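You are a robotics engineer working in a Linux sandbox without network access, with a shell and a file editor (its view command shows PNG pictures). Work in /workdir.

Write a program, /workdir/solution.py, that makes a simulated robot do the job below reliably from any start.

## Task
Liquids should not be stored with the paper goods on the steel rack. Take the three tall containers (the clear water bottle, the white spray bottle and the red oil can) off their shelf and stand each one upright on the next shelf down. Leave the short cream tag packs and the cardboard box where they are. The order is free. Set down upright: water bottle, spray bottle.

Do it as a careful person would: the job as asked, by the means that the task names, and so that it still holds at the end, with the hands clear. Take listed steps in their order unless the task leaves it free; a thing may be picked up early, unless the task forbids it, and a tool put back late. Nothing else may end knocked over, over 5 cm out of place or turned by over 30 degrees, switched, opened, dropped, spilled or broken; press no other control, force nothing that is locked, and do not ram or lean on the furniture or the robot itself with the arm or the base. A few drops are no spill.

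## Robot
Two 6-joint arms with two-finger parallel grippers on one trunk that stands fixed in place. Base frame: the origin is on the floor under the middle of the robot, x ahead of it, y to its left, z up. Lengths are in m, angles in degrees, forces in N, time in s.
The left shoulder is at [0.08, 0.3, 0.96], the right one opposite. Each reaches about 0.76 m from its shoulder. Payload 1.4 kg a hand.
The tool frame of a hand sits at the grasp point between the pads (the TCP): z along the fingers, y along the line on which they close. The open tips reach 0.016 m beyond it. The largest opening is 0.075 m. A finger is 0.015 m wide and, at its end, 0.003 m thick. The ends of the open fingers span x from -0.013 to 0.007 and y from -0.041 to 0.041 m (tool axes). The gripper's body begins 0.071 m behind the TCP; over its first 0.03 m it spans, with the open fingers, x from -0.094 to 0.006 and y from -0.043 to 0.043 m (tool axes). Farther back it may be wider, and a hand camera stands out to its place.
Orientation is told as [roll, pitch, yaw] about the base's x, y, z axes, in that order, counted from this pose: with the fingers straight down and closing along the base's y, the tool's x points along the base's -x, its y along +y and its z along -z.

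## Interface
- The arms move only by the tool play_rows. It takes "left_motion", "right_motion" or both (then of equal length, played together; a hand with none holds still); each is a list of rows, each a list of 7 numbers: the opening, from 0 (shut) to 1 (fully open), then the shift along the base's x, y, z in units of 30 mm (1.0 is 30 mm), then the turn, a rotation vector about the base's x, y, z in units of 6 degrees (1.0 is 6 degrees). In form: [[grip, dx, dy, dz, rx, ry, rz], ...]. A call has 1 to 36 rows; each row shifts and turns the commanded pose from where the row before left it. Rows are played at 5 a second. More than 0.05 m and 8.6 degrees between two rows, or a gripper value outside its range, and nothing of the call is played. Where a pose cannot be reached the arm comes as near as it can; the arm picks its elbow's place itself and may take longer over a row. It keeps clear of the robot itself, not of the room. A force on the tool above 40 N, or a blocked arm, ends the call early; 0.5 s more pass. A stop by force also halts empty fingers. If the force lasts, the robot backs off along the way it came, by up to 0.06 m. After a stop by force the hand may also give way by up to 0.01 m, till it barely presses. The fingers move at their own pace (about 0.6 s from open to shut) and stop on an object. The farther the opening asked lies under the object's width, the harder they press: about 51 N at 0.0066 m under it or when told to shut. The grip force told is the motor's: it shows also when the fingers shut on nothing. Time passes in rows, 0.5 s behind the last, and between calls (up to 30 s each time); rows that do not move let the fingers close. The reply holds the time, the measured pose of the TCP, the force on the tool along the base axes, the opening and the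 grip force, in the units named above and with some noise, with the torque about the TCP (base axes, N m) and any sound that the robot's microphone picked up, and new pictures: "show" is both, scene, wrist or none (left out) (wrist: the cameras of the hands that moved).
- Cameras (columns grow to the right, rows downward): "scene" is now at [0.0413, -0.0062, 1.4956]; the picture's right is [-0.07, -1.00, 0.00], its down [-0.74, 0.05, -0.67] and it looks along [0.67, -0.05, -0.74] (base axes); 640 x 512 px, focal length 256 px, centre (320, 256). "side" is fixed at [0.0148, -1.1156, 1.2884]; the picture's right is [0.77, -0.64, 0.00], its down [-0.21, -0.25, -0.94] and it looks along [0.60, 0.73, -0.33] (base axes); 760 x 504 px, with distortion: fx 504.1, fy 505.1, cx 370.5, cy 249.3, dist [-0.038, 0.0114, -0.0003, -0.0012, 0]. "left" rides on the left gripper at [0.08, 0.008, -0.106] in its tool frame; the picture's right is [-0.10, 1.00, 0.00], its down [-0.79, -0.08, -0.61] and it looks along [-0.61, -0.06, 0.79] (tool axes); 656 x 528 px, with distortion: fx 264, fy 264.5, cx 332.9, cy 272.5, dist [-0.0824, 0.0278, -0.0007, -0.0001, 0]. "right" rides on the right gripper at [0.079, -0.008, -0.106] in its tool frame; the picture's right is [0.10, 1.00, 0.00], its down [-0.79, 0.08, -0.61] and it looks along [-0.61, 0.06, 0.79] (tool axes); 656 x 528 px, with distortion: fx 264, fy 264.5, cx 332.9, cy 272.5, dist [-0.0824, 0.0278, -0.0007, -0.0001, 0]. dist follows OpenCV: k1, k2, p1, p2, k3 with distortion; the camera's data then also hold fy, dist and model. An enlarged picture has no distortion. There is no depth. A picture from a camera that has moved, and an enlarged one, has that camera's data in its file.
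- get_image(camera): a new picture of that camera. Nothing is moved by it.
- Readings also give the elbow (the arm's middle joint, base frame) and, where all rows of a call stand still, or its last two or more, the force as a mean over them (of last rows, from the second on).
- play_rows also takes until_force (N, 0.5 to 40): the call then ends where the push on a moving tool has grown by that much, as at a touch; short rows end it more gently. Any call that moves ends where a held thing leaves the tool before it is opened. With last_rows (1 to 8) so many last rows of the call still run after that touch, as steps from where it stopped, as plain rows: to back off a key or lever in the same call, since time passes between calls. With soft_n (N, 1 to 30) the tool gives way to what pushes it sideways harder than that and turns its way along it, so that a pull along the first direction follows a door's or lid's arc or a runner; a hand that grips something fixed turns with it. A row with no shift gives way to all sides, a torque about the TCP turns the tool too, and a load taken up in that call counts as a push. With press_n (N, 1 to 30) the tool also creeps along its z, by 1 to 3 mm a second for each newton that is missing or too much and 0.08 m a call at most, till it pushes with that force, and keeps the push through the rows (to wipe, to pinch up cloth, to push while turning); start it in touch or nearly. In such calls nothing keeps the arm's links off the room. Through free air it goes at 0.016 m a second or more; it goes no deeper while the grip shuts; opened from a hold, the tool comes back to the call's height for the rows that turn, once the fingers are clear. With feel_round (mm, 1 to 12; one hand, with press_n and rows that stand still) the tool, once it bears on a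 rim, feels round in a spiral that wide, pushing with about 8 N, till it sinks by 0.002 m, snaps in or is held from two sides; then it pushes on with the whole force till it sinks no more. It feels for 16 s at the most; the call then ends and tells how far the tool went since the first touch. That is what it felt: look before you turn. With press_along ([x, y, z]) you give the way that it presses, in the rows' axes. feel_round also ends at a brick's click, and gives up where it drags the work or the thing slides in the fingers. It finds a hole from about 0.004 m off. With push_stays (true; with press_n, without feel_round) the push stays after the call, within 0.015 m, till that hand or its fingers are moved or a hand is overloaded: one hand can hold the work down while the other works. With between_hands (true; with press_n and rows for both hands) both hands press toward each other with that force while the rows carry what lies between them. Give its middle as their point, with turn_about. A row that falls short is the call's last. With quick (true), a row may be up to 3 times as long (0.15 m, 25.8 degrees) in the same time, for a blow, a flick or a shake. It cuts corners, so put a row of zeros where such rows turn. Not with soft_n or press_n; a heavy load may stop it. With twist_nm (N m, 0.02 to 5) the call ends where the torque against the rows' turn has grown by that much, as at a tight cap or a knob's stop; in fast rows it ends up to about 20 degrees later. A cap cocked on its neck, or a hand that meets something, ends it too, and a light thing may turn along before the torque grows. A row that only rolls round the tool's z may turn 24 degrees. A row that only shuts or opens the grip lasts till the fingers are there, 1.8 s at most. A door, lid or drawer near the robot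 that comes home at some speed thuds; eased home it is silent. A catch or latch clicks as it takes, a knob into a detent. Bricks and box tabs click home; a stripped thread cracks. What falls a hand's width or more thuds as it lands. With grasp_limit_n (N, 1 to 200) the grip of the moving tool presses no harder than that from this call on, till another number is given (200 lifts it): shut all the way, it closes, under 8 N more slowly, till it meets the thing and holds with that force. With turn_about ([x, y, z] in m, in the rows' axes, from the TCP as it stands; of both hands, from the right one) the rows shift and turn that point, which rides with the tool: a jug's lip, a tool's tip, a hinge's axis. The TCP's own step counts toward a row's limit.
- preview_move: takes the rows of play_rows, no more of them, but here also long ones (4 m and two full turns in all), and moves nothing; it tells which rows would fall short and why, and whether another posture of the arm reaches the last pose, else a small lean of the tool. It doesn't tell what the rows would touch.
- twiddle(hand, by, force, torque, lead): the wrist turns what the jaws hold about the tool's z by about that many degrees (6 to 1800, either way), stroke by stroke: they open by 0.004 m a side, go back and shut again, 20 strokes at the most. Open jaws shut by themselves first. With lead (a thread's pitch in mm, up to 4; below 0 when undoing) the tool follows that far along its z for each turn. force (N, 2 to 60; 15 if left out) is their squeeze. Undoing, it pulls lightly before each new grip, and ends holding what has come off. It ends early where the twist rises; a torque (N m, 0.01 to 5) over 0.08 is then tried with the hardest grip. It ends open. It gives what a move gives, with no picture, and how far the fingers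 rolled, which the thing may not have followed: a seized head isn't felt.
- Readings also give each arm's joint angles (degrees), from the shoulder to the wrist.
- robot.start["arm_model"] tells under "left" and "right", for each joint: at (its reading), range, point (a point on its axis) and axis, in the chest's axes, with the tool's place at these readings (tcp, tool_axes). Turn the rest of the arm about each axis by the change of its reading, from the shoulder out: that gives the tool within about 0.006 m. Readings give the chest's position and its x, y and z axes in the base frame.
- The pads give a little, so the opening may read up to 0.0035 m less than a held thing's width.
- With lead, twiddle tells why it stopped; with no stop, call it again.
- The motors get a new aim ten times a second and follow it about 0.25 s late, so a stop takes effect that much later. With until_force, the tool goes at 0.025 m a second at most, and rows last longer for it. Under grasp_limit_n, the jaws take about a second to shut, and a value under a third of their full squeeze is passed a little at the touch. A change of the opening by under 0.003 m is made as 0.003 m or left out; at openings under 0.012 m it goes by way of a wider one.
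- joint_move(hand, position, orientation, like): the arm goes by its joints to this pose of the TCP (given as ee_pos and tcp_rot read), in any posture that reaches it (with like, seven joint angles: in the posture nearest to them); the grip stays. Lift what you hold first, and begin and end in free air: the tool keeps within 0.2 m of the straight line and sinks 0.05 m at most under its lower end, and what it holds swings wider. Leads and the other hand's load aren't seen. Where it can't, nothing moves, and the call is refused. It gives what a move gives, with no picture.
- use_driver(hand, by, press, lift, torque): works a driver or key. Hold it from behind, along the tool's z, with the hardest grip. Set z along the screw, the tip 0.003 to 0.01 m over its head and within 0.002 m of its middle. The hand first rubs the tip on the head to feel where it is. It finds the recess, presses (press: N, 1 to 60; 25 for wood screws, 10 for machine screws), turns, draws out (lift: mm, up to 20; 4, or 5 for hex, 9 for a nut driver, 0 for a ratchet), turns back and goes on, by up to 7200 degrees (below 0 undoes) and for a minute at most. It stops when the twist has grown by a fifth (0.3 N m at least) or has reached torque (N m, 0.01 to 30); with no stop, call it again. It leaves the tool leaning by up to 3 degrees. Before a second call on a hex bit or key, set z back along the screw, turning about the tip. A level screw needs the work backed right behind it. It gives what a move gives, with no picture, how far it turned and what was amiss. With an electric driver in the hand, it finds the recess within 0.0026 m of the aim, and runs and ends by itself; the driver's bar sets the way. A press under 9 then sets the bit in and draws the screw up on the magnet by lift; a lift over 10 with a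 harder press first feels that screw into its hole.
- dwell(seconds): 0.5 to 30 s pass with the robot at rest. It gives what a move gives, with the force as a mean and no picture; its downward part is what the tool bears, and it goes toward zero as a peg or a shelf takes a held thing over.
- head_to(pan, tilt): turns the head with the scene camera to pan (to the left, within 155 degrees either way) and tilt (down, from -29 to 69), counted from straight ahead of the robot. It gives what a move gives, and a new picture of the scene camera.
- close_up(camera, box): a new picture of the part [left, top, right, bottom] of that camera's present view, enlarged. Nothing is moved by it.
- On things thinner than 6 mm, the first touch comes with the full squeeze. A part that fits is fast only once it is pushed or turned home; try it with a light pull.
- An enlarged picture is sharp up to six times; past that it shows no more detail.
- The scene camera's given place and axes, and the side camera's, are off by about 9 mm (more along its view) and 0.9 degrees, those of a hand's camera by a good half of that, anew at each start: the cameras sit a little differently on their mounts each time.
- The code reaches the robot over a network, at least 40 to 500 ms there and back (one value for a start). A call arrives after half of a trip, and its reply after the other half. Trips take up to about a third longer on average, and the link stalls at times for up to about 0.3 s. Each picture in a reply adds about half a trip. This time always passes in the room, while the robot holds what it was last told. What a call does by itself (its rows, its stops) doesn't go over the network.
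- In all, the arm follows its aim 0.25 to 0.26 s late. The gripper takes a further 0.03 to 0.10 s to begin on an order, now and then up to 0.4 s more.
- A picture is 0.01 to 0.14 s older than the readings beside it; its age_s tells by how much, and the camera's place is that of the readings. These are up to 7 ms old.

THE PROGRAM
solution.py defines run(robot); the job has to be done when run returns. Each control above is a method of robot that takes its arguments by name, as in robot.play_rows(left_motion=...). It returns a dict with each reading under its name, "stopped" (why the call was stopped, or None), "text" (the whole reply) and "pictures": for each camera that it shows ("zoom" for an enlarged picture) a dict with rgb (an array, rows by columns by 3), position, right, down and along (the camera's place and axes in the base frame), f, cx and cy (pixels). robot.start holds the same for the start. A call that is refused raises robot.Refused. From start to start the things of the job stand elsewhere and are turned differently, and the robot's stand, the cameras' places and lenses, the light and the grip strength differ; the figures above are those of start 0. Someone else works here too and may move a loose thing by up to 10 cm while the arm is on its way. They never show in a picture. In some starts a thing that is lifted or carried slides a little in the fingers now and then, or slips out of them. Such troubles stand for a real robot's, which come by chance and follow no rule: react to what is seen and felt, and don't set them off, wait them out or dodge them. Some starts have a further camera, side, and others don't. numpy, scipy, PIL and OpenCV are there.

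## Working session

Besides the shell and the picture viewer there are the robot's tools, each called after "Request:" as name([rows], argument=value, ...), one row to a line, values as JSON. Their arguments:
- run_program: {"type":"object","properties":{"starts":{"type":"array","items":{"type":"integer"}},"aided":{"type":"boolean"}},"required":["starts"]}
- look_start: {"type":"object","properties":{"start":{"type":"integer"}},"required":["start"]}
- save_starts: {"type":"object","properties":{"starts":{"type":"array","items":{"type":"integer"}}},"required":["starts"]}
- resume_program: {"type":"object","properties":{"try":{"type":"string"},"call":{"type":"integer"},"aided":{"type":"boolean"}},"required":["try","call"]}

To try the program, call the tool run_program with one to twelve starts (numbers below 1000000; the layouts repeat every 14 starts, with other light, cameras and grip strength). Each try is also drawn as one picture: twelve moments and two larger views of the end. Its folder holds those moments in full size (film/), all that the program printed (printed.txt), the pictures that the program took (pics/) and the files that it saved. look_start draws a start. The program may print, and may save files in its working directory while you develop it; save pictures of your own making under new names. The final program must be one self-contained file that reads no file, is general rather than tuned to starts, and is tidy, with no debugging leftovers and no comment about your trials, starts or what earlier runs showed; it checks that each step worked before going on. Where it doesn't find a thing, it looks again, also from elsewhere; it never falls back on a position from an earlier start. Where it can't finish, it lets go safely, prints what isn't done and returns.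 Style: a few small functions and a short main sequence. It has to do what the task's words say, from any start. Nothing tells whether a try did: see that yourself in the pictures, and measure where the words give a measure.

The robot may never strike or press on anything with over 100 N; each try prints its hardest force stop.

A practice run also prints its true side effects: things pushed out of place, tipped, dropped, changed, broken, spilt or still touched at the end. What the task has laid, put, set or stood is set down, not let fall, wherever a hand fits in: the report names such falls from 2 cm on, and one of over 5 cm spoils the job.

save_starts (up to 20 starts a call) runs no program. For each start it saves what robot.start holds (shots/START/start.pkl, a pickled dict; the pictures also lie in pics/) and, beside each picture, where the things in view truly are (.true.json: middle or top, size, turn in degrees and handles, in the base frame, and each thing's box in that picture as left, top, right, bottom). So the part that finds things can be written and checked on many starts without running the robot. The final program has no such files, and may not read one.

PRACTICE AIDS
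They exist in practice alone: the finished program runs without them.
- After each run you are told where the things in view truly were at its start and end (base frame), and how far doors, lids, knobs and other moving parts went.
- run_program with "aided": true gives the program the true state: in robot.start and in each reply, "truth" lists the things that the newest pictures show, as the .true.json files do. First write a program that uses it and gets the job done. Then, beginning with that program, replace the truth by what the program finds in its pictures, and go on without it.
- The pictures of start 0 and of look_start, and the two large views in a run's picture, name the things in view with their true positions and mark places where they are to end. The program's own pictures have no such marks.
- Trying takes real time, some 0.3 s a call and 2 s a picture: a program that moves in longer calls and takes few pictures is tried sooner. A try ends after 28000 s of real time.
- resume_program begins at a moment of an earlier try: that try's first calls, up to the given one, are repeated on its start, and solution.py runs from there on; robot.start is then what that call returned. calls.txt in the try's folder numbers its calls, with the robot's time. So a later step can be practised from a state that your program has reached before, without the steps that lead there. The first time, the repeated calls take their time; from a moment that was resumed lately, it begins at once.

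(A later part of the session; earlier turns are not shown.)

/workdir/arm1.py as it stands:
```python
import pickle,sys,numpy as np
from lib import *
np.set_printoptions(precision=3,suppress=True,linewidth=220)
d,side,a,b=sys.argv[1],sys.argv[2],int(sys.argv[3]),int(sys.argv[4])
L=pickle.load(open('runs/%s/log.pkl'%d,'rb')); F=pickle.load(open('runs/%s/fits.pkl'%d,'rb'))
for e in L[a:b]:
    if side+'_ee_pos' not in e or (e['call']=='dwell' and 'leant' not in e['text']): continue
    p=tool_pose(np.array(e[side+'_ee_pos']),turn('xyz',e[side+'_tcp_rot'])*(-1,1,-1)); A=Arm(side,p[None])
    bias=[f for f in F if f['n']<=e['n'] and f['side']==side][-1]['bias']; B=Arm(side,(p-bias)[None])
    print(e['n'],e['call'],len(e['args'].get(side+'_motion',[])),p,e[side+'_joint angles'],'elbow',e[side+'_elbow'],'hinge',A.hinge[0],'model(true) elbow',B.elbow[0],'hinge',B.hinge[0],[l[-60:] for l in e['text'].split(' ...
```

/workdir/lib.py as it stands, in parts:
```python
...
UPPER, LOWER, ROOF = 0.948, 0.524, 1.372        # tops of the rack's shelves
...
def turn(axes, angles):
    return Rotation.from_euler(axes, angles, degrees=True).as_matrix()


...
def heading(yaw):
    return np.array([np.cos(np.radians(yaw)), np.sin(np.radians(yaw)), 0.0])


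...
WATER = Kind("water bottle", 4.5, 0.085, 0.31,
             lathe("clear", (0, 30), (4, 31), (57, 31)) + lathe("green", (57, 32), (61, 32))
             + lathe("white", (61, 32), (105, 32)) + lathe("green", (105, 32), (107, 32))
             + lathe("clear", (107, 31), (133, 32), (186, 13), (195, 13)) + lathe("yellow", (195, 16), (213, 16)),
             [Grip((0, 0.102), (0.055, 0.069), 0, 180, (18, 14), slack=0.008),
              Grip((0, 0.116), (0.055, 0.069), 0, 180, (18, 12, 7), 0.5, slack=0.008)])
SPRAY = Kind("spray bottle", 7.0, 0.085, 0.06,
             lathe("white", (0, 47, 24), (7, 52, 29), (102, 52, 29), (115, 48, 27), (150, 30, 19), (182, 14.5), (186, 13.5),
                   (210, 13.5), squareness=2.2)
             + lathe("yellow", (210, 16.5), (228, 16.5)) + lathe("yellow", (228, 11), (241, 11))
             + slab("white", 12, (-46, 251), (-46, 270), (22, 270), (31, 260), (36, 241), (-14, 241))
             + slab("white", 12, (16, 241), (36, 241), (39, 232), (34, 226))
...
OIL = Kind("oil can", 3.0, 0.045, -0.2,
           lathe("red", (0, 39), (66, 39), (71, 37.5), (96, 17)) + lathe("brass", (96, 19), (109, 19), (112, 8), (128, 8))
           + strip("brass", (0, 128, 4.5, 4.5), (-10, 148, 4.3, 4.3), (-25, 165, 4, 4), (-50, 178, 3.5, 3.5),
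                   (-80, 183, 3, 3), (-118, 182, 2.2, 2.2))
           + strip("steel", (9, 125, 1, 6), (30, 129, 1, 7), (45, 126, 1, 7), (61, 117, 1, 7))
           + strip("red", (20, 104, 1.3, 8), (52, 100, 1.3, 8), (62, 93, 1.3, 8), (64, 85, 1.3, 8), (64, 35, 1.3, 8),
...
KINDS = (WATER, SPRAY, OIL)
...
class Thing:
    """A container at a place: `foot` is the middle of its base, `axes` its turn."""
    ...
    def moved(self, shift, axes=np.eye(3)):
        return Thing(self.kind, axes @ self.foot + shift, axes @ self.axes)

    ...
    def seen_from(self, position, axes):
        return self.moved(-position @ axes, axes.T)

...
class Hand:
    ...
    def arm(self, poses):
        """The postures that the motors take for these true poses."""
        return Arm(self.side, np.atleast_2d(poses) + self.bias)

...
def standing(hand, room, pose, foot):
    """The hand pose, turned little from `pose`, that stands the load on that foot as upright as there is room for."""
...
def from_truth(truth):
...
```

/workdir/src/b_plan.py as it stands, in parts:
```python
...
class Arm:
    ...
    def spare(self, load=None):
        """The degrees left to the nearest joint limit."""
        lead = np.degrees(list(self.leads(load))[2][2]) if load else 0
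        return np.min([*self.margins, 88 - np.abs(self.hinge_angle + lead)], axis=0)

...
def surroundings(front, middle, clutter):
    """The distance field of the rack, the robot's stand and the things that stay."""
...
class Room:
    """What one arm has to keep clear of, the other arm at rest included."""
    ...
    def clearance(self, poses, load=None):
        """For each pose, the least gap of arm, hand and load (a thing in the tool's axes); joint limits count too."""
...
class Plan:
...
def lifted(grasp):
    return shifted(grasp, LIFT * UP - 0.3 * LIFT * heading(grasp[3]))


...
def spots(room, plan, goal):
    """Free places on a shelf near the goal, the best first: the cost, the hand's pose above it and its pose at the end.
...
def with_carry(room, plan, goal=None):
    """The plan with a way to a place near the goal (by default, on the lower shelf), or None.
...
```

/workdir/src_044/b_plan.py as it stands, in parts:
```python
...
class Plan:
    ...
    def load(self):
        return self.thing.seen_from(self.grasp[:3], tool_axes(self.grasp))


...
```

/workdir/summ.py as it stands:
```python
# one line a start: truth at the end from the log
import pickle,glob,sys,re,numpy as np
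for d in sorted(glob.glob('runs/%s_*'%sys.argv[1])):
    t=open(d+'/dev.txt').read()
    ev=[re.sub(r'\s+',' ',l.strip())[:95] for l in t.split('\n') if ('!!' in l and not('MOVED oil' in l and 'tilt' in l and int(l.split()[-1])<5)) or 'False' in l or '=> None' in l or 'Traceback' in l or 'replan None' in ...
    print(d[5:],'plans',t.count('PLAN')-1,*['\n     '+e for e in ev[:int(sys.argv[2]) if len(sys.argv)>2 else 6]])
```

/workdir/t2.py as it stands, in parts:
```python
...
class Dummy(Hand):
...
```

```bash
cd /workdir; export OMP_NUM_THREADS=1; python3 summ.py 048 10; cut -c1-170 runs/048_start243/dev.txt | tail -22; python3 arm1.py 048_start243 left 88 99
```

```text
048_start235 plans 3
048_start236 plans 3
048_start237 plans 3
048_start238 plans 3
048_start239 plans 3 
     !! 62 MOVED oil can [0.592, -0.082, 1.041] [0.595, -0.092, 1.041] -77.0 -76.0 tilt 7 
     lift_out False w8.1 foot [ 0.38 -0.13 1.011] 
     stand_up False w8.1 [ 5 -4 -9 1 1 -0]
048_start240 plans 3 
     !! 76 row 1 (row 1: joint 2 at its end (1 is at the shoulder); short by 0.003 m and 0.0 degrees
048_start241 plans 3
048_start242 plans 3
048_start243 plans 2 
     lift_out False w26.2 foot [ 0.422 -0.114 0.929] 
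     stand_up False w26.2 [ 3 3 1 1 -0 2] 
     replan None 
     replan None 
     => None
048_start244 plans 4 
     !! HAS MOVED water bottle 
     => None 
     lift_out False w9.0 foot [ 0.414 -0.042 1.001] 
     stand_up False w9.0 [ 5 2 -7 -0 1 0] 
     !! 147 stopped in row 33 (left hand): the held thing left the tool; the commanded
048_start245 plans 4 
     !! 24 stopped in row 11 (left hand): the held thing left the tool; the commanded 
     lift_out False w0.0 foot [0.523 0.147 0.951] 
     stand_up False w0.0 [ 0 0 0 0 0 0] 
     => None
048_start246 plans 3
   63 lift_out sc 0.67 d [ -0   1  -0   0   0   2] lean 1 err [  4   3  -8  -0   1   1] w29.9 T [ -2  -2  -0] y1 t1
   66 stand_up sc 0.76 d [  2   0  -4  -1  -1  -1] lean 2 err [ 11   3  12   0  -1   1] w29.2 T [  1   5  -0] y3 t3
   73 let_go   sc 0.77 d [  9  -1  -0   0   1  -3] lean 0 err [  4   1   1   0  -1   1] w54.4 T [ -2   1   2] y0 t0
   76 let_go   sc 0.87 d [ -3   1   2  -0   0   0] lean 0 err [ -2  -3 -14   0   2  -1] w54.4 T [ -5   2   4] y0 t0
   79 let_go   sc 0.87 d [ -0  -1   1   0   1  -1] lean 1 err [  1   1   3  -0  -1  -0] w54.4 T [ -7   2   5] y-0 t0
  => [0.614 0.036 0.524]
  zoom water bottle 0.71 [0.677 0.084] -2 T [  8  -0   0] y0 t0
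PLAN water bottle left (0, 0.102) [ 0.677  0.084  1.05  -1.699 18.     0.   ] cost 1.8 end [ 0.624  0.3   45.    18.   ] 3.8s
  still 87 water bottle in view 0.17 sc 0.72 [ -2   1   0]
   87 realign  sc 0.76 d [-14  -5  24  -2  -1  -1] lean 2 err [ -2   4   0  -0   0  -0] w75.1 T [ -5  -9  24] y0 t0
   90 realign  sc 0.71 d [  3   4  -1  -1  -1  -1] lean 1 err [  1  -4   5   0  -1  -0] w75.1 T [ 14   1  -1] y0 t0
   93 realign  sc 0.74 d [ -1  -0  -1   0  -1   1] lean 1 err [  0  -0   1  -0  -0  -0] w75.1 T [  9  -1  -1] y0 t0
  close_in True [  1   0   2  -0  -0  -0] bias [-12   0  20  -2  -1  -2]
  replan 1.7 [ 0.625  0.301  0.668 30.    17.865]
   98 lift_out sc 0.35 d [ -5  -3 -14   2   2  -0] lean 4 err [  3   3   1   1  -0   2] w26.2 T [ 11  -9  53] y0 t11
   98 lift_out sc 0.62 d [-14   1 -61  -0 -10   2] lean 11 err [  3   3   1   1  -0   2] w26.2 T [ 12 -31  -1] y0 t11
  lift_out False w26.2 foot [ 0.422 -0.114  0.929]
   98 stand_up sc 0.62 d [  0   0   0  -0   0   1] lean 11 err [  3   3   1   1  -0   2] w26.2 T [ 12 -31  -1] y0 t11
  stand_up False w26.2 [  3   3   1   1  -0   2]
  replan None
  replan None
  => None
88 play_rows 8 [ 0.617  0.077  1.093 -2.347 16.82  -1.668] [27.8, 27.4, 0.0, 73.5, 7.5, 114.3, 9.5] elbow [0.185, 0.234, 1.1939] hinge [0.408 0.117 1.207] model(true) elbow [0.185 0.234 1.194] hinge [0.408 0.117 1.207] []
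91 play_rows 8 [ 0.666  0.084  1.073 -3.926 16.656 -2.227] [23.9, 37.7, 0.0, 62.5, 7.6, 109.1, 8.2] elbow [0.226, 0.2259, 1.169] hinge [0.456 0.124 1.185] model(true) elbow [0.238 0.223 1.158] hinge [0.47  0.124 1.163] []
94 play_rows 5 [ 0.667  0.084  1.073 -4.03  16.652 -2.257] [23.9, 37.7, 0.0, 62.4, 7.6, 109.0, 8.2] elbow [0.226, 0.2259, 1.169] hinge [0.456 0.124 1.185] model(true) elbow [0.24  0.219 1.156] hinge [0.469 0.116 1.169] []
96 play_rows 25 [  0.406  -0.098   1.121 -87.994  14.883  -0.718] [36.1, 18.3, 0.0, 79.9, 15.1, 40.5, -17.4] elbow [0.143, 0.239, 1.2112] hinge [0.346 0.091 1.235] model(true) elbow [0.147 0.237 1.209] hinge [0.35  0.088 1.218] []
```

```bash
cd /workdir; export OMP_NUM_THREADS=1; cat > rp3.py <<'E'
# rp3.py DIR CALL: the re-plan after that look, offline
from t2 import *
import pickle
d,n=sys.argv[1],int(sys.argv[2])
L=pickle.load(open('runs/%s/log.pkl'%d,'rb')); F=pickle.load(open('runs/%s/fits.pkl'%d,'rb'))
f=max([f for f in F if f['n']==n],key=lambda f:f['score']); K={k.name:k for k in KINDS}[f['kind']]
front,mid,things,cl=from_truth(L[0]['truth']); orig=[t for t in things if t.kind is K][0]
T={}
for e in L[:n+1]:
    for t in e.get('truth',[]): T[t['name']]=t
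others=[Thing(k,np.r_[T[k.name]['centre'][:2],LOWER if T[k.name]['centre'][2]<.8 else UPPER]+off*heading(T[k.name]['yaw']),turn('z',T[k.name]['yaw'])) for k,off in ((WATER,0),(SPRAY,.004),(OIL,.025)) if k is not K]
hand=Dummy(f['side'],f['bias']); hand.pose=f['pose']; hand.load=Thing(K,f['foot'],f['axes']).seen_from(*hand.frame)
room=Room(hand,front,surroundings(front,mid,cl),tuple(others))
grasp=standing(hand,room,hand.pose,hand.load.moved(*hand.frame).foot)
held=Plan(0,f['side'],orig,K.grips[0],grasp,hand.load)
back=np.array([front+.09,orig.foot[1],UPPER]); down=np.array([front+.13,K.lane,LOWER])
if __name__=='__main__':
  print('pose',hand.pose,'grasp',grasp,'clear',room.clearance(np.array([hand.pose,grasp,lifted(grasp)]),hand.load),'spare',hand.arm(np.array([hand.pose,grasp,lifted(grasp)])).spare(hand.load))
  for g in (down,back):
    S=spots(room,held,g); print(len(S),[(round(s[0],1),s[1]) for s in S[:3]])
    p=with_carry(room,held,g); print(p and (p.cost,p.way))
E
python3 rp3.py 048_start243 98
```

```text
pose [  0.417  -0.098   1.101 -85.795  16.096   1.447] grasp [  0.423  -0.126   1.101 -86.194  25.314   0.321] clear [0.049 0.042 0.019] spare [38.507 12.898  4.836]
0 []
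None
0 []
None
```

```bash
cd /workdir && cp -r src src_048 && wc -l src/*.py && cat src/a_geom.py src/b_plan.py
```

```text
  260 src/a_geom.py
   74 src/aided.py
  264 src/b_plan.py
   46 src/base0.py
   92 src/c_find.py
  159 src/c_look.py
  152 src/d_hand.py
   25 src/e1.py
   18 src/e2.py
   18 src/e3.py
   36 src/e4.py
   20 src/e4h.py
    7 src/e5.py
   58 src/e6.py
  241 src/e_job.py
   81 src/spy.py
   14 src/truth.py
 1565 total
"""Move the water bottle, the spray bottle and the oil can one shelf down, upright.

The head camera finds the rack and the containers by fitting their shapes to colour edges. A planner picks
the hand, the grasp and a clear way; the hand camera guides the fingers and watches what they hold.

Lengths are in metres and angles in degrees; the shapes are written in millimetres. A hand pose is
(x, y, z, yaw, pitch, roll): with all angles zero the fingers point ahead and the camera hangs below them.
"""
from dataclasses import dataclass, field, replace
from itertools import product

import cv2
import numpy as np
from scipy import ndimage
from scipy.spatial import ConvexHull
from scipy.spatial.transform import Rotation

UPPER, LOWER, ROOF = 0.948, 0.524, 1.372        # tops of the rack's shelves
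BEAM, RACK_WIDTH, RACK_DEPTH = 0.042, 1.13, 0.45
FULL_OPEN = 0.075
SIDE = {"left": 1, "right": -1}
UP = np.array([0.0, 0.0, 1.0])
LEVEL = np.array([[0.0, 0, 1], [0, 1, 0], [-1, 0, 0]])


# ---------------------------------------------------------------- geometry

def turn(axes, angles):
    return Rotation.from_euler(axes, angles, degrees=True).as_matrix()


def wrapped(angle):
    return (angle + 180) % 360 - 180


def ramp(values, zero, one):
    return np.clip((values - zero) / (one - zero), 0, 1)


def heading(yaw):
    return np.array([np.cos(np.radians(yaw)), np.sin(np.radians(yaw)), 0.0])


def tool_axes(pose):
    return turn("ZYX", pose[..., 3:]) @ LEVEL


def tool_pose(position, axes):
    return np.r_[position, Rotation.from_matrix(axes @ LEVEL.T).as_euler("ZYX", degrees=True)]


def shifted(pose, shift):
    return pose + np.concatenate([shift, np.zeros_like(shift)], -1)


def backed(pose, distance):
    """The pose drawn back along the fingers."""
    return shifted(pose, -distance * tool_axes(pose)[..., 2])


def span(step):
    """The size of a step between hand poses; a degree counts as 4 mm."""
    return np.maximum(np.linalg.norm(step[..., :3], axis=-1), 0.004 * np.linalg.norm(step[..., 3:], axis=-1))


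def resample(corners, gap):
    legs = [np.linspace(a, b, int(span(b - a) / gap) + 2)[1:] for a, b in zip(corners, corners[1:])]
    return np.vstack([corners[0], *legs])


# ---------------------------------------------------------------- shapes: lists of (colour, corners of a convex piece)

def lathe(colour, *rings, squareness=2.0):
    """Slabs between rings (z, radius) or (z, half length, half width)."""
    angle = np.linspace(0, 2 * np.pi, 32, endpoint=False)
    unit = np.c_[np.cos(angle), np.sin(angle)]
    unit /= np.linalg.norm(unit, squareness, axis=1, keepdims=True)
    loops = [np.c_[unit * (ring[1], ring[-1]), np.full(32, ring[0])] / 1000 for ring in rings]
    return [(colour, np.vstack(pair)) for pair in zip(loops, loops[1:])]


def strip(colour, *knots):
    """A bent bar in the x-z plane through knots (x, z, half thickness, half width)."""
    knots = np.array(knots, float)
    along = np.gradient(knots[:, :2], axis=0)
    across = along[:, ::-1] * (-1, 1) / np.linalg.norm(along, axis=1, keepdims=True)
    section = ((1, 0.45), (0.45, 1), (-0.45, 1), (-1, 0.45), (-1, -0.45), (-0.45, -1), (0.45, -1), (1, -0.45))
    loops = [np.array([(x + a * t * n[0], b * w, z + a * t * n[1]) for a, b in section]) / 1000
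             for (x, z, t, w), n in zip(knots, across)]
    return [(colour, np.vstack(pair)) for pair in zip(loops, loops[1:])]


def slab(colour, half_width, *outline):
    """A convex outline in the x-z plane with a thickness."""
    return [(colour, np.array([(x, y, z) for x, z in outline for y in (-half_width, half_width)]) / 1000)]


def skin(pieces, gap):
    """Points about `gap` apart on the faces of the pieces."""
    points = []
    for _, corners in pieces:
        for face in corners[ConvexHull(corners).simplices]:
            n = int(2 * np.ptp(face, axis=0).max() / gap) + 1
            i, j = np.triu_indices(n + 1)
            points.append(np.c_[i, j - i, n - j] @ face / n)
    points = np.vstack(points)
    points = points[np.argsort(-np.linalg.norm(points - points.mean(0), axis=1))]
    return points[np.unique(np.round(points / gap), axis=0, return_index=True)[1]]


def fingers(opening):
    """Both fingers in the tool's axes, through sections (z, far edge, inner face, outer face)."""
    sections = [np.array([(x, y, z) for x in (7, far) for y in faces]) / 1000 + (0, opening / 2, 0) for z, far, *faces in (
        (16, -4, 0.5, 1.2), (8, -6, -0.8, 3.3), (-6, -16, -1, 5.4), (-21, -30, -0.2, 10.5), (-37, -47, 1.7, 17.8),
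        (-53, -63, 0, 24), (-66, -74, 0, 24))]
    return [("black", np.vstack(pair) * (1, side, 1)) for side in (1, -1) for pair in zip(sections, sections[1:])]


PALM = slab("black", 45, (7, -62), (-52, -62), (-94, -54), (-94, -94), (7, -94))
PALM_IN_VIEW = slab("black", 90, (7, -62), (7, -140), (-20, -140), (-20, -73))
RACK = [piece for top in (100, 1000 * LOWER, 1000 * UPPER, 1000 * ROOF)
        for piece in slab("wood", 564, (0, top), (450, top)) + slab("steel", 565, (0, top), (0, top - 41))]
RACK += [("steel", np.array([(0, side * y, z) for y in (0.565, 0.603) for z in (0, 1.5)])) for side in (1, -1)]


class Field:
    """The distance to the nearest of some points and boxes, kept on a grid."""

    def __init__(self, low, high, cell, points, boxes=()):
        self.low, self.cell = np.array(low), cell
        self.size = ((high - self.low) / cell).astype(int) + 1
        free = np.ones(self.size, bool)
        for corners in boxes:
            free[tuple(slice(a, b + 1) for a, b in self.cells(np.array(corners)).T)] = False
        free[tuple(self.cells(points).T)] = False
        self.distance = (cell * ndimage.distance_transform_edt(free)).astype(np.float32)

    def cells(self, points):
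        return np.clip(((points - self.low) / self.cell + 0.5).astype(int), 0, self.size - 1)

    def __call__(self, points):
        cells = self.cells(points)
        return self.distance[cells[..., 0], cells[..., 1], cells[..., 2]]


@dataclass(frozen=True)
class Grip:
    """A way to hold a container at which the tall fingers and the palm miss its other parts."""
    point: tuple        # (x, z) of the grasp point on the container
    widths: tuple       # least and greatest opening that means it is held there
    facing: float       # heading of the fingers against the container's x axis ...
    leeway: float       # ... and how far it may differ
    pitches: tuple
    cost: float = 0.0
    opening: float = FULL_OPEN
    rolls: tuple = (0,)
    slack: float = 0.004    # how far the fingers may be off in height
    flat: bool = False      # whether shutting them turns the container square to them

    @property
    def place(self):
        return np.array([self.point[0], 0, self.point[1]])


class Shape:
    """Something that is only looked at."""

    def __init__(self, pieces):
        self.pieces, self.balance = pieces, np.zeros(3)


class Kind:
    """A container: its weight (N) and the height of its balance point, its shape, and how it can be held.

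    `lane` is the y near which it is best put, to leave room for the others.
    """

    def __init__(self, name, weight, balance, lane, pieces, grips):
        self.name, self.weight, self.balance, self.lane = name, weight, balance * UP, lane
        self.pieces, self.grips = pieces, grips
        self.points, dense = skin(pieces, 0.025), skin(pieces, 0.004)
        self.field = Field(dense.min(0) - 0.11, dense.max(0) + 0.11, 0.005, dense)
        self.tipping = np.degrees(np.arctan2(dense[dense[:, 2] < 0.002, 1].max(), balance))     # the lean at which it falls


WATER = Kind("water bottle", 4.5, 0.085, 0.31,
             lathe("clear", (0, 30), (4, 31), (57, 31)) + lathe("green", (57, 32), (61, 32))
             + lathe("white", (61, 32), (105, 32)) + lathe("green", (105, 32), (107, 32))
             + lathe("clear", (107, 31), (133, 32), (186, 13), (195, 13)) + lathe("yellow", (195, 16), (213, 16)),
             [Grip((0, 0.102), (0.055, 0.069), 0, 180, (18, 14), slack=0.008),
              Grip((0, 0.116), (0.055, 0.069), 0, 180, (18, 12, 7), 0.5, slack=0.008)])
SPRAY = Kind("spray bottle", 7.0, 0.085, 0.06,
             lathe("white", (0, 47, 24), (7, 52, 29), (102, 52, 29), (115, 48, 27), (150, 30, 19), (182, 14.5), (186, 13.5),
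                   (210, 13.5), squareness=2.2)
             + lathe("yellow", (210, 16.5), (228, 16.5)) + lathe("yellow", (228, 11), (241, 11))
             + slab("white", 12, (-46, 251), (-46, 270), (22, 270), (31, 260), (36, 241), (-14, 241))
             + slab("white", 12, (16, 241), (36, 241), (39, 232), (34, 226))
             + slab("yellow", 8, (-58, 251), (-58, 267), (-46, 267), (-46, 251))
             + strip("yellow", (-37, 247, 4.5, 6.5), (-44, 220, 4, 6.5), (-42, 202, 3, 6.5)),
             [Grip((0, 0.188), (0.021, 0.04), 180, 9, (-6, -10, -15), opening=0.054),
              Grip((0, 0.188), (0.021, 0.04), 101, 14, (-6, -10, -15), opening=0.054),
              Grip((0, 0.188), (0.021, 0.04), -101, 14, (-6, -10, -15), opening=0.054),
              Grip((0, 0.188), (0.021, 0.04), 180, 60, (-6, -10, -15), 1.5, opening=0.054),
              Grip((-0.004, 0.188), (0.021, 0.04), 0, 8, (-6, -10), 0.3, opening=0.064),
              Grip((-0.004, 0.186), (0.021, 0.04), 0, 17, (-10, -13), 2.0, opening=0.07),
              Grip((-0.01, 0.082), (0.05, 0.066), 0, 10, (14, 12, 17), 1.0, slack=0.008, flat=True),
              Grip((0.01, 0.085), (0.05, 0.066), 180, 10, (14, 12, 17), 1.0, slack=0.008, flat=True)])
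OIL = Kind("oil can", 3.0, 0.045, -0.2,
           lathe("red", (0, 39), (66, 39), (71, 37.5), (96, 17)) + lathe("brass", (96, 19), (109, 19), (112, 8), (128, 8))
           + strip("brass", (0, 128, 4.5, 4.5), (-10, 148, 4.3, 4.3), (-25, 165, 4, 4), (-50, 178, 3.5, 3.5),
                   (-80, 183, 3, 3), (-118, 182, 2.2, 2.2))
           + strip("steel", (9, 125, 1, 6), (30, 129, 1, 7), (45, 126, 1, 7), (61, 117, 1, 7))
           + strip("red", (20, 104, 1.3, 8), (52, 100, 1.3, 8), (62, 93, 1.3, 8), (64, 85, 1.3, 8), (64, 35, 1.3, 8),
                   (60, 25, 1.3, 8), (39, 13, 1.3, 8)),
           [Grip((-0.012, 0.143), (0.004, 0.02), 180, 22, (16, 22, 10), flat=True),
            Grip((-0.078, 0.183), (0.002, 0.016), 0, 50, (2,), 0.3, rolls=(90, -90)),
            Grip((-0.07, 0.181), (0.002, 0.016), 75, 25, (2, 10), 2.0, rolls=(95, -85)),
            Grip((-0.07, 0.181), (0.002, 0.016), -75, 25, (2, 10), 2.0, rolls=(85, -95))])
KINDS = (WATER, SPRAY, OIL)


@dataclass(frozen=True, eq=False)
class Thing:
    """A container at a place: `foot` is the middle of its base, `axes` its turn."""
    kind: Shape
    foot: np.ndarray
    axes: np.ndarray = field(default_factory=lambda: np.eye(3))

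    def at(self, points):
        return points @ self.axes.T + self.foot

    def distance(self, points):
        return self.kind.field((points - self.foot) @ self.axes)

    def moved(self, shift, axes=np.eye(3)):
        return Thing(self.kind, axes @ self.foot + shift, axes @ self.axes)

    def turned(self, yaw):
        """The thing standing upright on its spot with that yaw."""
        return Thing(self.kind, self.foot, turn("z", yaw))

    def seen_from(self, position, axes):
        return self.moved(-position @ axes, axes.T)

    @property
    def is_up(self):
        """Whether it is nearer to the upper shelf than to the lower one."""
        return self.foot[2] > (UPPER + LOWER) / 2

    @property
    def lean(self):
        return np.degrees(np.arccos(np.clip(self.axes[2, 2], -1, 1)))

    @property
    def yaw(self):
        return np.degrees(np.arctan2(self.axes[1, 0], self.axes[0, 0]))

    @property
    def centre(self):
        return self.at(self.kind.balance)

# ---------------------------------------------------------------- the arm and the room it has

class Arm:
    """The arm's posture for each of some hand poses."""

    def __init__(self, side, poses):
        self.side, self.position, self.axes = side, poses[:, :3], tool_axes(poses)
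        root = np.array([0.06, 0.3 * SIDE[side], 0.96])
        self.wrist = self.position - self.axes @ (0.044, 0, 0.1663)
        swing = np.arctan2(self.wrist[:, 1] - root[1], self.wrist[:, 0] - root[0])
        out = np.c_[np.cos(swing), np.sin(swing), 0 * swing]
        ahead, sink = np.sum(self.axes[:, :, 2] * out, 1), -self.axes[:, 2, 2]
        dip = np.arctan2(sink, ahead)
        self.link = out * np.cos(dip)[:, None] - UP * np.sin(dip)[:, None]
        self.top = out * np.sin(dip)[:, None] + UP * np.cos(dip)[:, None]
        self.shoulder, self.hinge = root + 0.02 * out, self.wrist - 0.074 * self.link
        self.across, self.straightness = np.c_[-out[:, 1], out[:, 0], 0 * swing], np.hypot(ahead, sink)
        far, high = np.sum((self.hinge - self.shoulder) * out, 1), (self.hinge - self.shoulder)[:, 2]
        reach = np.hypot(far, high)
        lift = np.arctan2(far, high) - np.arccos(np.clip((0.264**2 + reach**2 - 0.2522**2) / (0.528 * reach), -1, 1))
        self.elbow = self.shoulder + 0.264 * (out * np.sin(lift)[:, None] + UP * np.cos(lift)[:, None])
        forearm = np.arctan2(far - 0.264 * np.sin(lift), high - 0.264 * np.cos(lift)) % (2 * np.pi) + 0.240
        self.hinge_angle = np.degrees(dip - forearm) + 90
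        self.margins = [103 - np.abs(np.degrees(lift) - 15), 175 - np.degrees(forearm - lift), (0.509 - reach) * 550,
                        88 - np.degrees(np.arccos(np.clip(self.straightness, 0, 1))),
                        118 - np.degrees(np.arccos(np.clip(-np.sum(self.axes[:, :, 0] * self.top, 1), -1, 1)))]

    def balls(self):
        """Centres and radii of balls that enclose the forearm, the wrist and the hand camera."""
        balls = [(self.elbow + share * (self.hinge - self.elbow) + 0.02 * (1 - share) * UP, 0.055 - 0.015 * share)
                 for share in np.linspace(0, 1, 6)]
        balls += [(self.wrist - 0.037 * self.link, 0.036), (self.wrist, 0.032)]
        balls += [(self.wrist + rise * self.top + ahead * self.link, 0.03) for rise in (0.04, 0.062) for ahead in (0.012, -0.02)]
        balls += [(self.position + self.axes @ centre, radius) for *centre, radius in (
            (-0.044, 0, -0.11, 0.032), (-0.044, 0, -0.14, 0.03), (0.0, 0, -0.12, 0.009), (0.025, 0, -0.12, 0.009),
            (0.05, 0, -0.12, 0.009), (0.086, 0.008 * SIDE[self.side], -0.115, 0.019))]
        return np.stack([centre for centre, _ in balls], 1), np.array([radius for _, radius in balls])

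    def leads(self, load):
        """Point, axis and angle by which each soft joint has to be led to bear the load, from the hand inward."""
        joints = ((self.wrist, self.axes[:, :, 2], 10), (self.wrist, self.top, 10), (self.hinge, self.across, 10),
                  (self.elbow, self.across, 80), (self.shoulder, self.across, 80))     # stiffness in N m a radian
        for point, axis, stiffness in joints:
            lever = self.position + self.axes @ load.centre - point
            yield point, axis, load.kind.weight * (lever[:, 1] * axis[:, 0] - lever[:, 0] * axis[:, 1]) / stiffness

    def spare(self, load=None):
        """The degrees left to the nearest joint limit."""
        lead = np.degrees(list(self.leads(load))[2][2]) if load else 0
        return np.min([*self.margins, 88 - np.abs(self.hinge_angle + lead)], axis=0)

    def droop(self, load):
        """The angle by which the loaded fingers point below their aim."""
        return np.degrees(np.abs(sum(angle for _, _, angle in list(self.leads(load))[2:]))) * self.straightness

    def aims(self, load=None, share=1.0):
        """The positions and turns to command, so that the hand rests at the poses with that share of the load."""
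        position, turns = self.position, Rotation.from_matrix(self.axes)
        for point, axis, angle in self.leads(load) if load else ():
            bend = Rotation.from_rotvec(axis * (share * angle)[:, None])
            position, turns = point + bend.apply(position - point), bend * turns
        return position, turns


HAND_POINTS = skin(fingers(FULL_OPEN) + PALM, 0.025)


def rest_pose(side):
    return np.array([0.30, 0.32 * SIDE[side], 1.03, 0, 45, 0])


def surroundings(front, middle, clutter):
    """The distance field of the rack, the robot's stand and the things that stay."""
    right, left = middle - RACK_WIDTH / 2, middle + RACK_WIDTH / 2
    boxes = [((front, right, top - BEAM), (front + RACK_DEPTH, left, top)) for top in (LOWER, UPPER, ROOF)]
    boxes += [((front - 0.005, y, 0), (front + 0.04, y + 0.045, 2)) for y in (right - 0.035, left - 0.01)]
    boxes += [((-0.1, -0.45, 0.79), (0.18, 0.45, 0.865)), ((-0.1, -0.1, 0), (0.1, 0.1, 0.8))]
    return Field((0.0, -0.62, 0.44), (0.92, 0.62, 1.43), 0.007, clutter, boxes)


@dataclass(frozen=True)
class Room:
    """What one arm has to keep clear of, the other arm at rest included."""
    hand: "Hand"
    front: float
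    fixed: Field
    things: tuple

    @property
    def side(self):
        return self.hand.side

    def gap(self, points):
        other_arm = np.abs(points - (0.13, -0.32 * SIDE[self.side], 1.13)) - (0.2, 0.07, 0.22)
        gaps = [thing.distance(points) - (0 if thing.is_up else 0.015) for thing in self.things]      # those put down are less sure
        return np.min([self.fixed(points), other_arm.max(-1), *gaps], axis=0)

    def clearance(self, poses, load=None):
        """For each pose, the least gap of arm, hand and load (a thing in the tool's axes); joint limits count too."""
        arm = Arm(self.side, poses)
        centres, radii = arm.balls()
        riders = np.vstack([HAND_POINTS, load.at(load.kind.points)]) if load else HAND_POINTS
        points = np.concatenate([centres, riders @ arm.axes.transpose(0, 2, 1) + poses[:, None, :3]], 1)
        gaps = self.gap(points) - np.r_[radii, np.zeros(len(riders))]
        return np.minimum(gaps.min(1), 0.004 * self.hand.arm(poses).spare(load))

    def without(self, kind):
        return replace(self, things=tuple(thing for thing in self.things if thing.kind is not kind))


def crowding(clearance, wanted=0.04):
    return np.maximum(0, 1 - clearance / wanted) ** 2


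def route(room, start, goal, guesses, load=None, tries=400):
    """A short, roomy way from start to goal, improved from the best of some guessed lists of corners.

    A load is kept low over the shelves, and the second corner is a halt at which it droops too little to count as blocked.
    Returns the way's cost, its corners and whether it is clear; it may be tight only near an end that is tight.
    """
    def cost(corners):
        poses = resample(np.array([start, *corners, goal]), 0.02)
        clearance = room.clearance(poses, load)[1:]
        price = span(np.diff(poses, axis=0)) @ (1 + 30 * crowding(clearance)) + 3 * crowding(clearance.min(), 0.025)
        if load:
            droop = room.hand.arm(corners[1]).droop(load)[0]
            x, _, z = (poses[:, :3] + tool_axes(poses) @ load.foot).T
            too_high = ramp(x - room.front, -0.05, 0) @ np.maximum(0, z - np.where(z > UPPER - BEAM, UPPER, LOWER) - HOVER)
            price += np.sum(((poses[:, 4] - start[4]) / 40) ** 2) / 3 + max(0, droop - MOST_DROOP) + 8 * too_high
        return price

    costs = [cost(corners) for corners in guesses]
    least, best = min(costs), np.array(guesses[int(np.argmin(costs))], float)
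    chance = np.random.default_rng(0)
    for _ in range(tries):
        step = chance.normal(size=6) * (0.025, 0.04, 0.025, 10, 4, 0) * (chance.random(6) < 0.5) * chance.choice((0.4, 1.5))
        first = chance.integers(len(best))
        trial = best.copy()
        trial[first:first + chance.integers(1, 3)] += step
        if (price := cost(trial)) < least:
            least, best = price, trial
    corners = np.array([start, *best, goal])
    clearance = room.clearance(resample(corners, 0.008), load)
    growth = 0.001 * np.arange(len(clearance)) - 0.004
    needed = np.minimum(clearance[0] + growth, clearance[-1] + growth[::-1]).clip(max=LEAST_GAP)
    return least, corners, np.all(clearance > needed)


# ---------------------------------------------------------------- plans

STAND_OFF, LIFT, HOVER, LEAST_GAP, MOST_DROOP = 0.11, 0.028, 0.04, 0.008, 4.5


@dataclass(frozen=True)
class Plan:
    cost: float
    side: str
    thing: Thing
    grip: Grip
    grasp: np.ndarray
    load: Thing
    way: np.ndarray = None


def in_hand(thing, grip, grasp):
    """The container in the tool's axes, once the fingers have shut on it."""
    thing = thing.turned(grasp[3] - grip.facing) if grip.flat else thing
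    return thing.seen_from(grasp[:3], tool_axes(grasp))


def lifted(grasp):
    return shifted(grasp, LIFT * UP - 0.3 * LIFT * heading(grasp[3]))


def withdrawn(pose, distance=STAND_OFF):
    """The pose after leaving a container; fingers that pointed upward are lowered on the way, to spare the wrist."""
    return backed(np.maximum(pose, (-np.inf,) * 4 + (5, -np.inf)), distance)


def cheapest(options, count):
    return sorted(options, key=lambda option: option.cost)[:count]


def grasps(room, thing, failed):
    """The grasps that this arm can come in to and lift from; the ways of holding that have failed cost more."""
    others = room.without(thing.kind)
    for grip in thing.kind.grips:
        offsets = np.linspace(-grip.leeway, grip.leeway, 2 * int(grip.leeway / 6) + 3)
        for offset, pitch, roll in product(offsets, grip.pitches, grip.rolls):
            yaw = wrapped(thing.yaw + grip.facing + offset)
            if abs(yaw) > 85:
                continue
            grasp = np.r_[thing.at(grip.place), yaw, pitch, roll]
            clearance = others.clearance(resample([backed(grasp, STAND_OFF), grasp, lifted(grasp)], 0.02))
            if clearance.min() > LEAST_GAP:
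                load, askew = in_hand(thing, grip, grasp), 0 if grip.leeway == 180 else (offset / grip.leeway) ** 2
                cost = 6 * crowding(clearance.min()) + 6 * crowding(others.clearance(lifted(grasp)[None], load)[0], 0.02)
                cost += 0.3 * askew + 0.02 * abs(pitch - grip.pitches[0]) + 0.2 * (yaw / 60) ** 2
                yield Plan(cost + grip.cost + 1.5 * failed.count((room.side, grip)), room.side, thing, grip, grasp, load)


def spots(room, plan, goal):
    """Free places on a shelf near the goal, the best first: the cost, the hand's pose above it and its pose at the end.

    The hand may come in tilted forward, which spares the loaded wrist, and right the container as the shelf takes it.
    """
    load = plan.load
    x, y, yaw, tilt = np.array(list(product(np.arange(-0.03, 0.1, 0.03), np.arange(-0.36, 0.37, 0.03), range(-60, 61, 15), (0, 6)))).T
    feet = np.c_[goal[0] + x, y, 0 * x + goal[2]]
    ends, above = (np.c_[feet + rise * UP, yaw, 0 * x + plan.grasp[4] + lean, 0 * x + plan.grasp[5]] for rise, lean in ((0, 0), (HOVER, tilt)))
    ends, above = (shifted(poses, -tool_axes(poses) @ load.foot) for poses in (ends, above))
    clearance = np.min([room.clearance(ends), room.clearance(withdrawn(ends)), room.clearance(above, load)], axis=0)
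    costs = 6 * crowding(clearance) + 100 * np.sum((feet - goal) ** 2, 1) + 0.08 * tilt
    for thing in room.things:
        costs += 6 * crowding(np.linalg.norm(feet - thing.foot, axis=1), 0.2)
    return [(costs[i], above[i], ends[i]) for i in np.argsort(costs) if clearance[i] > LEAST_GAP]


def with_carry(room, plan, goal=None):
    """The plan with a way to a place near the goal (by default, on the lower shelf), or None.

    The way's first and last legs take up and give up the weight.
    """
    start, sign = lifted(plan.grasp), SIDE[room.side]
    goal = np.array([room.front + 0.13, plan.thing.kind.lane, LOWER]) if goal is None else goal

    def way(spot_cost, above, end, tries):
        guesses = [[shifted(start, 0.01 * UP - 0.06 * heading(start[3])),
                    (room.front - 0.1, sign * high_y, start[2] + 0.015, -sign * 80, *start[4:]),
                    (room.front - 0.1, sign * low_y, above[2] + 0.02, -sign * yaw, above[4] + tilt, above[5]),
                    shifted(above, -0.06 * heading(above[3]))]
                   for high_y, low_y, yaw, tilt in product((0.1, -0.04), (0.1, -0.04, -0.2), (45, 70), (0, 10))]
        cost, corners, clear = route(room, start, above, guesses, plan.load, tries)
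        corners = np.vstack([plan.grasp, plan.grasp, corners, shifted(above, -HOVER * UP), end])
        return replace(plan, cost=plan.cost + spot_cost + cost, way=corners), clear

    for spot in sorted(spots(room, plan, goal)[:45:4], key=lambda spot: way(*spot, 0)[0].cost)[:2]:
        found, clear = way(*spot, 600)
        if clear:
            return found
    return None


def best_plan(rooms, wanted, failed):
    """The easiest move among the wanted things, or None."""
    options = [plan for thing in wanted for room in rooms.values() for plan in cheapest(grasps(room, thing, failed), 1)]
    plans = []
    for option in cheapest(options, 6):
        if plan := with_carry(rooms[option.side].without(option.thing.kind), option):
            plans.append(plan)
        if len(plans) == 2:
            break
    return cheapest(plans, 1)[0] if plans else None


def free_way(room, start, goal):
    """Corners of a way for the empty hand, or None."""
    sign = SIDE[room.side]
    guesses = [np.linspace(start, goal, 5)[1:4]]
    guesses += [[(x, y * sign, start[2], yaw * sign, max(start[4], 20), 0), (x, y * sign, (start[2] + goal[2]) / 2, yaw * sign, 45, 0),
                 (x, y * sign, goal[2], yaw * sign, max(goal[4], 20), 0)] for x, y, yaw in product((0.36, 0.42), (0.2, 0.05), (-20, -50))]
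    _, corners, clear = route(room, start, goal, guesses, tries=300)
    return corners if clear else None
```

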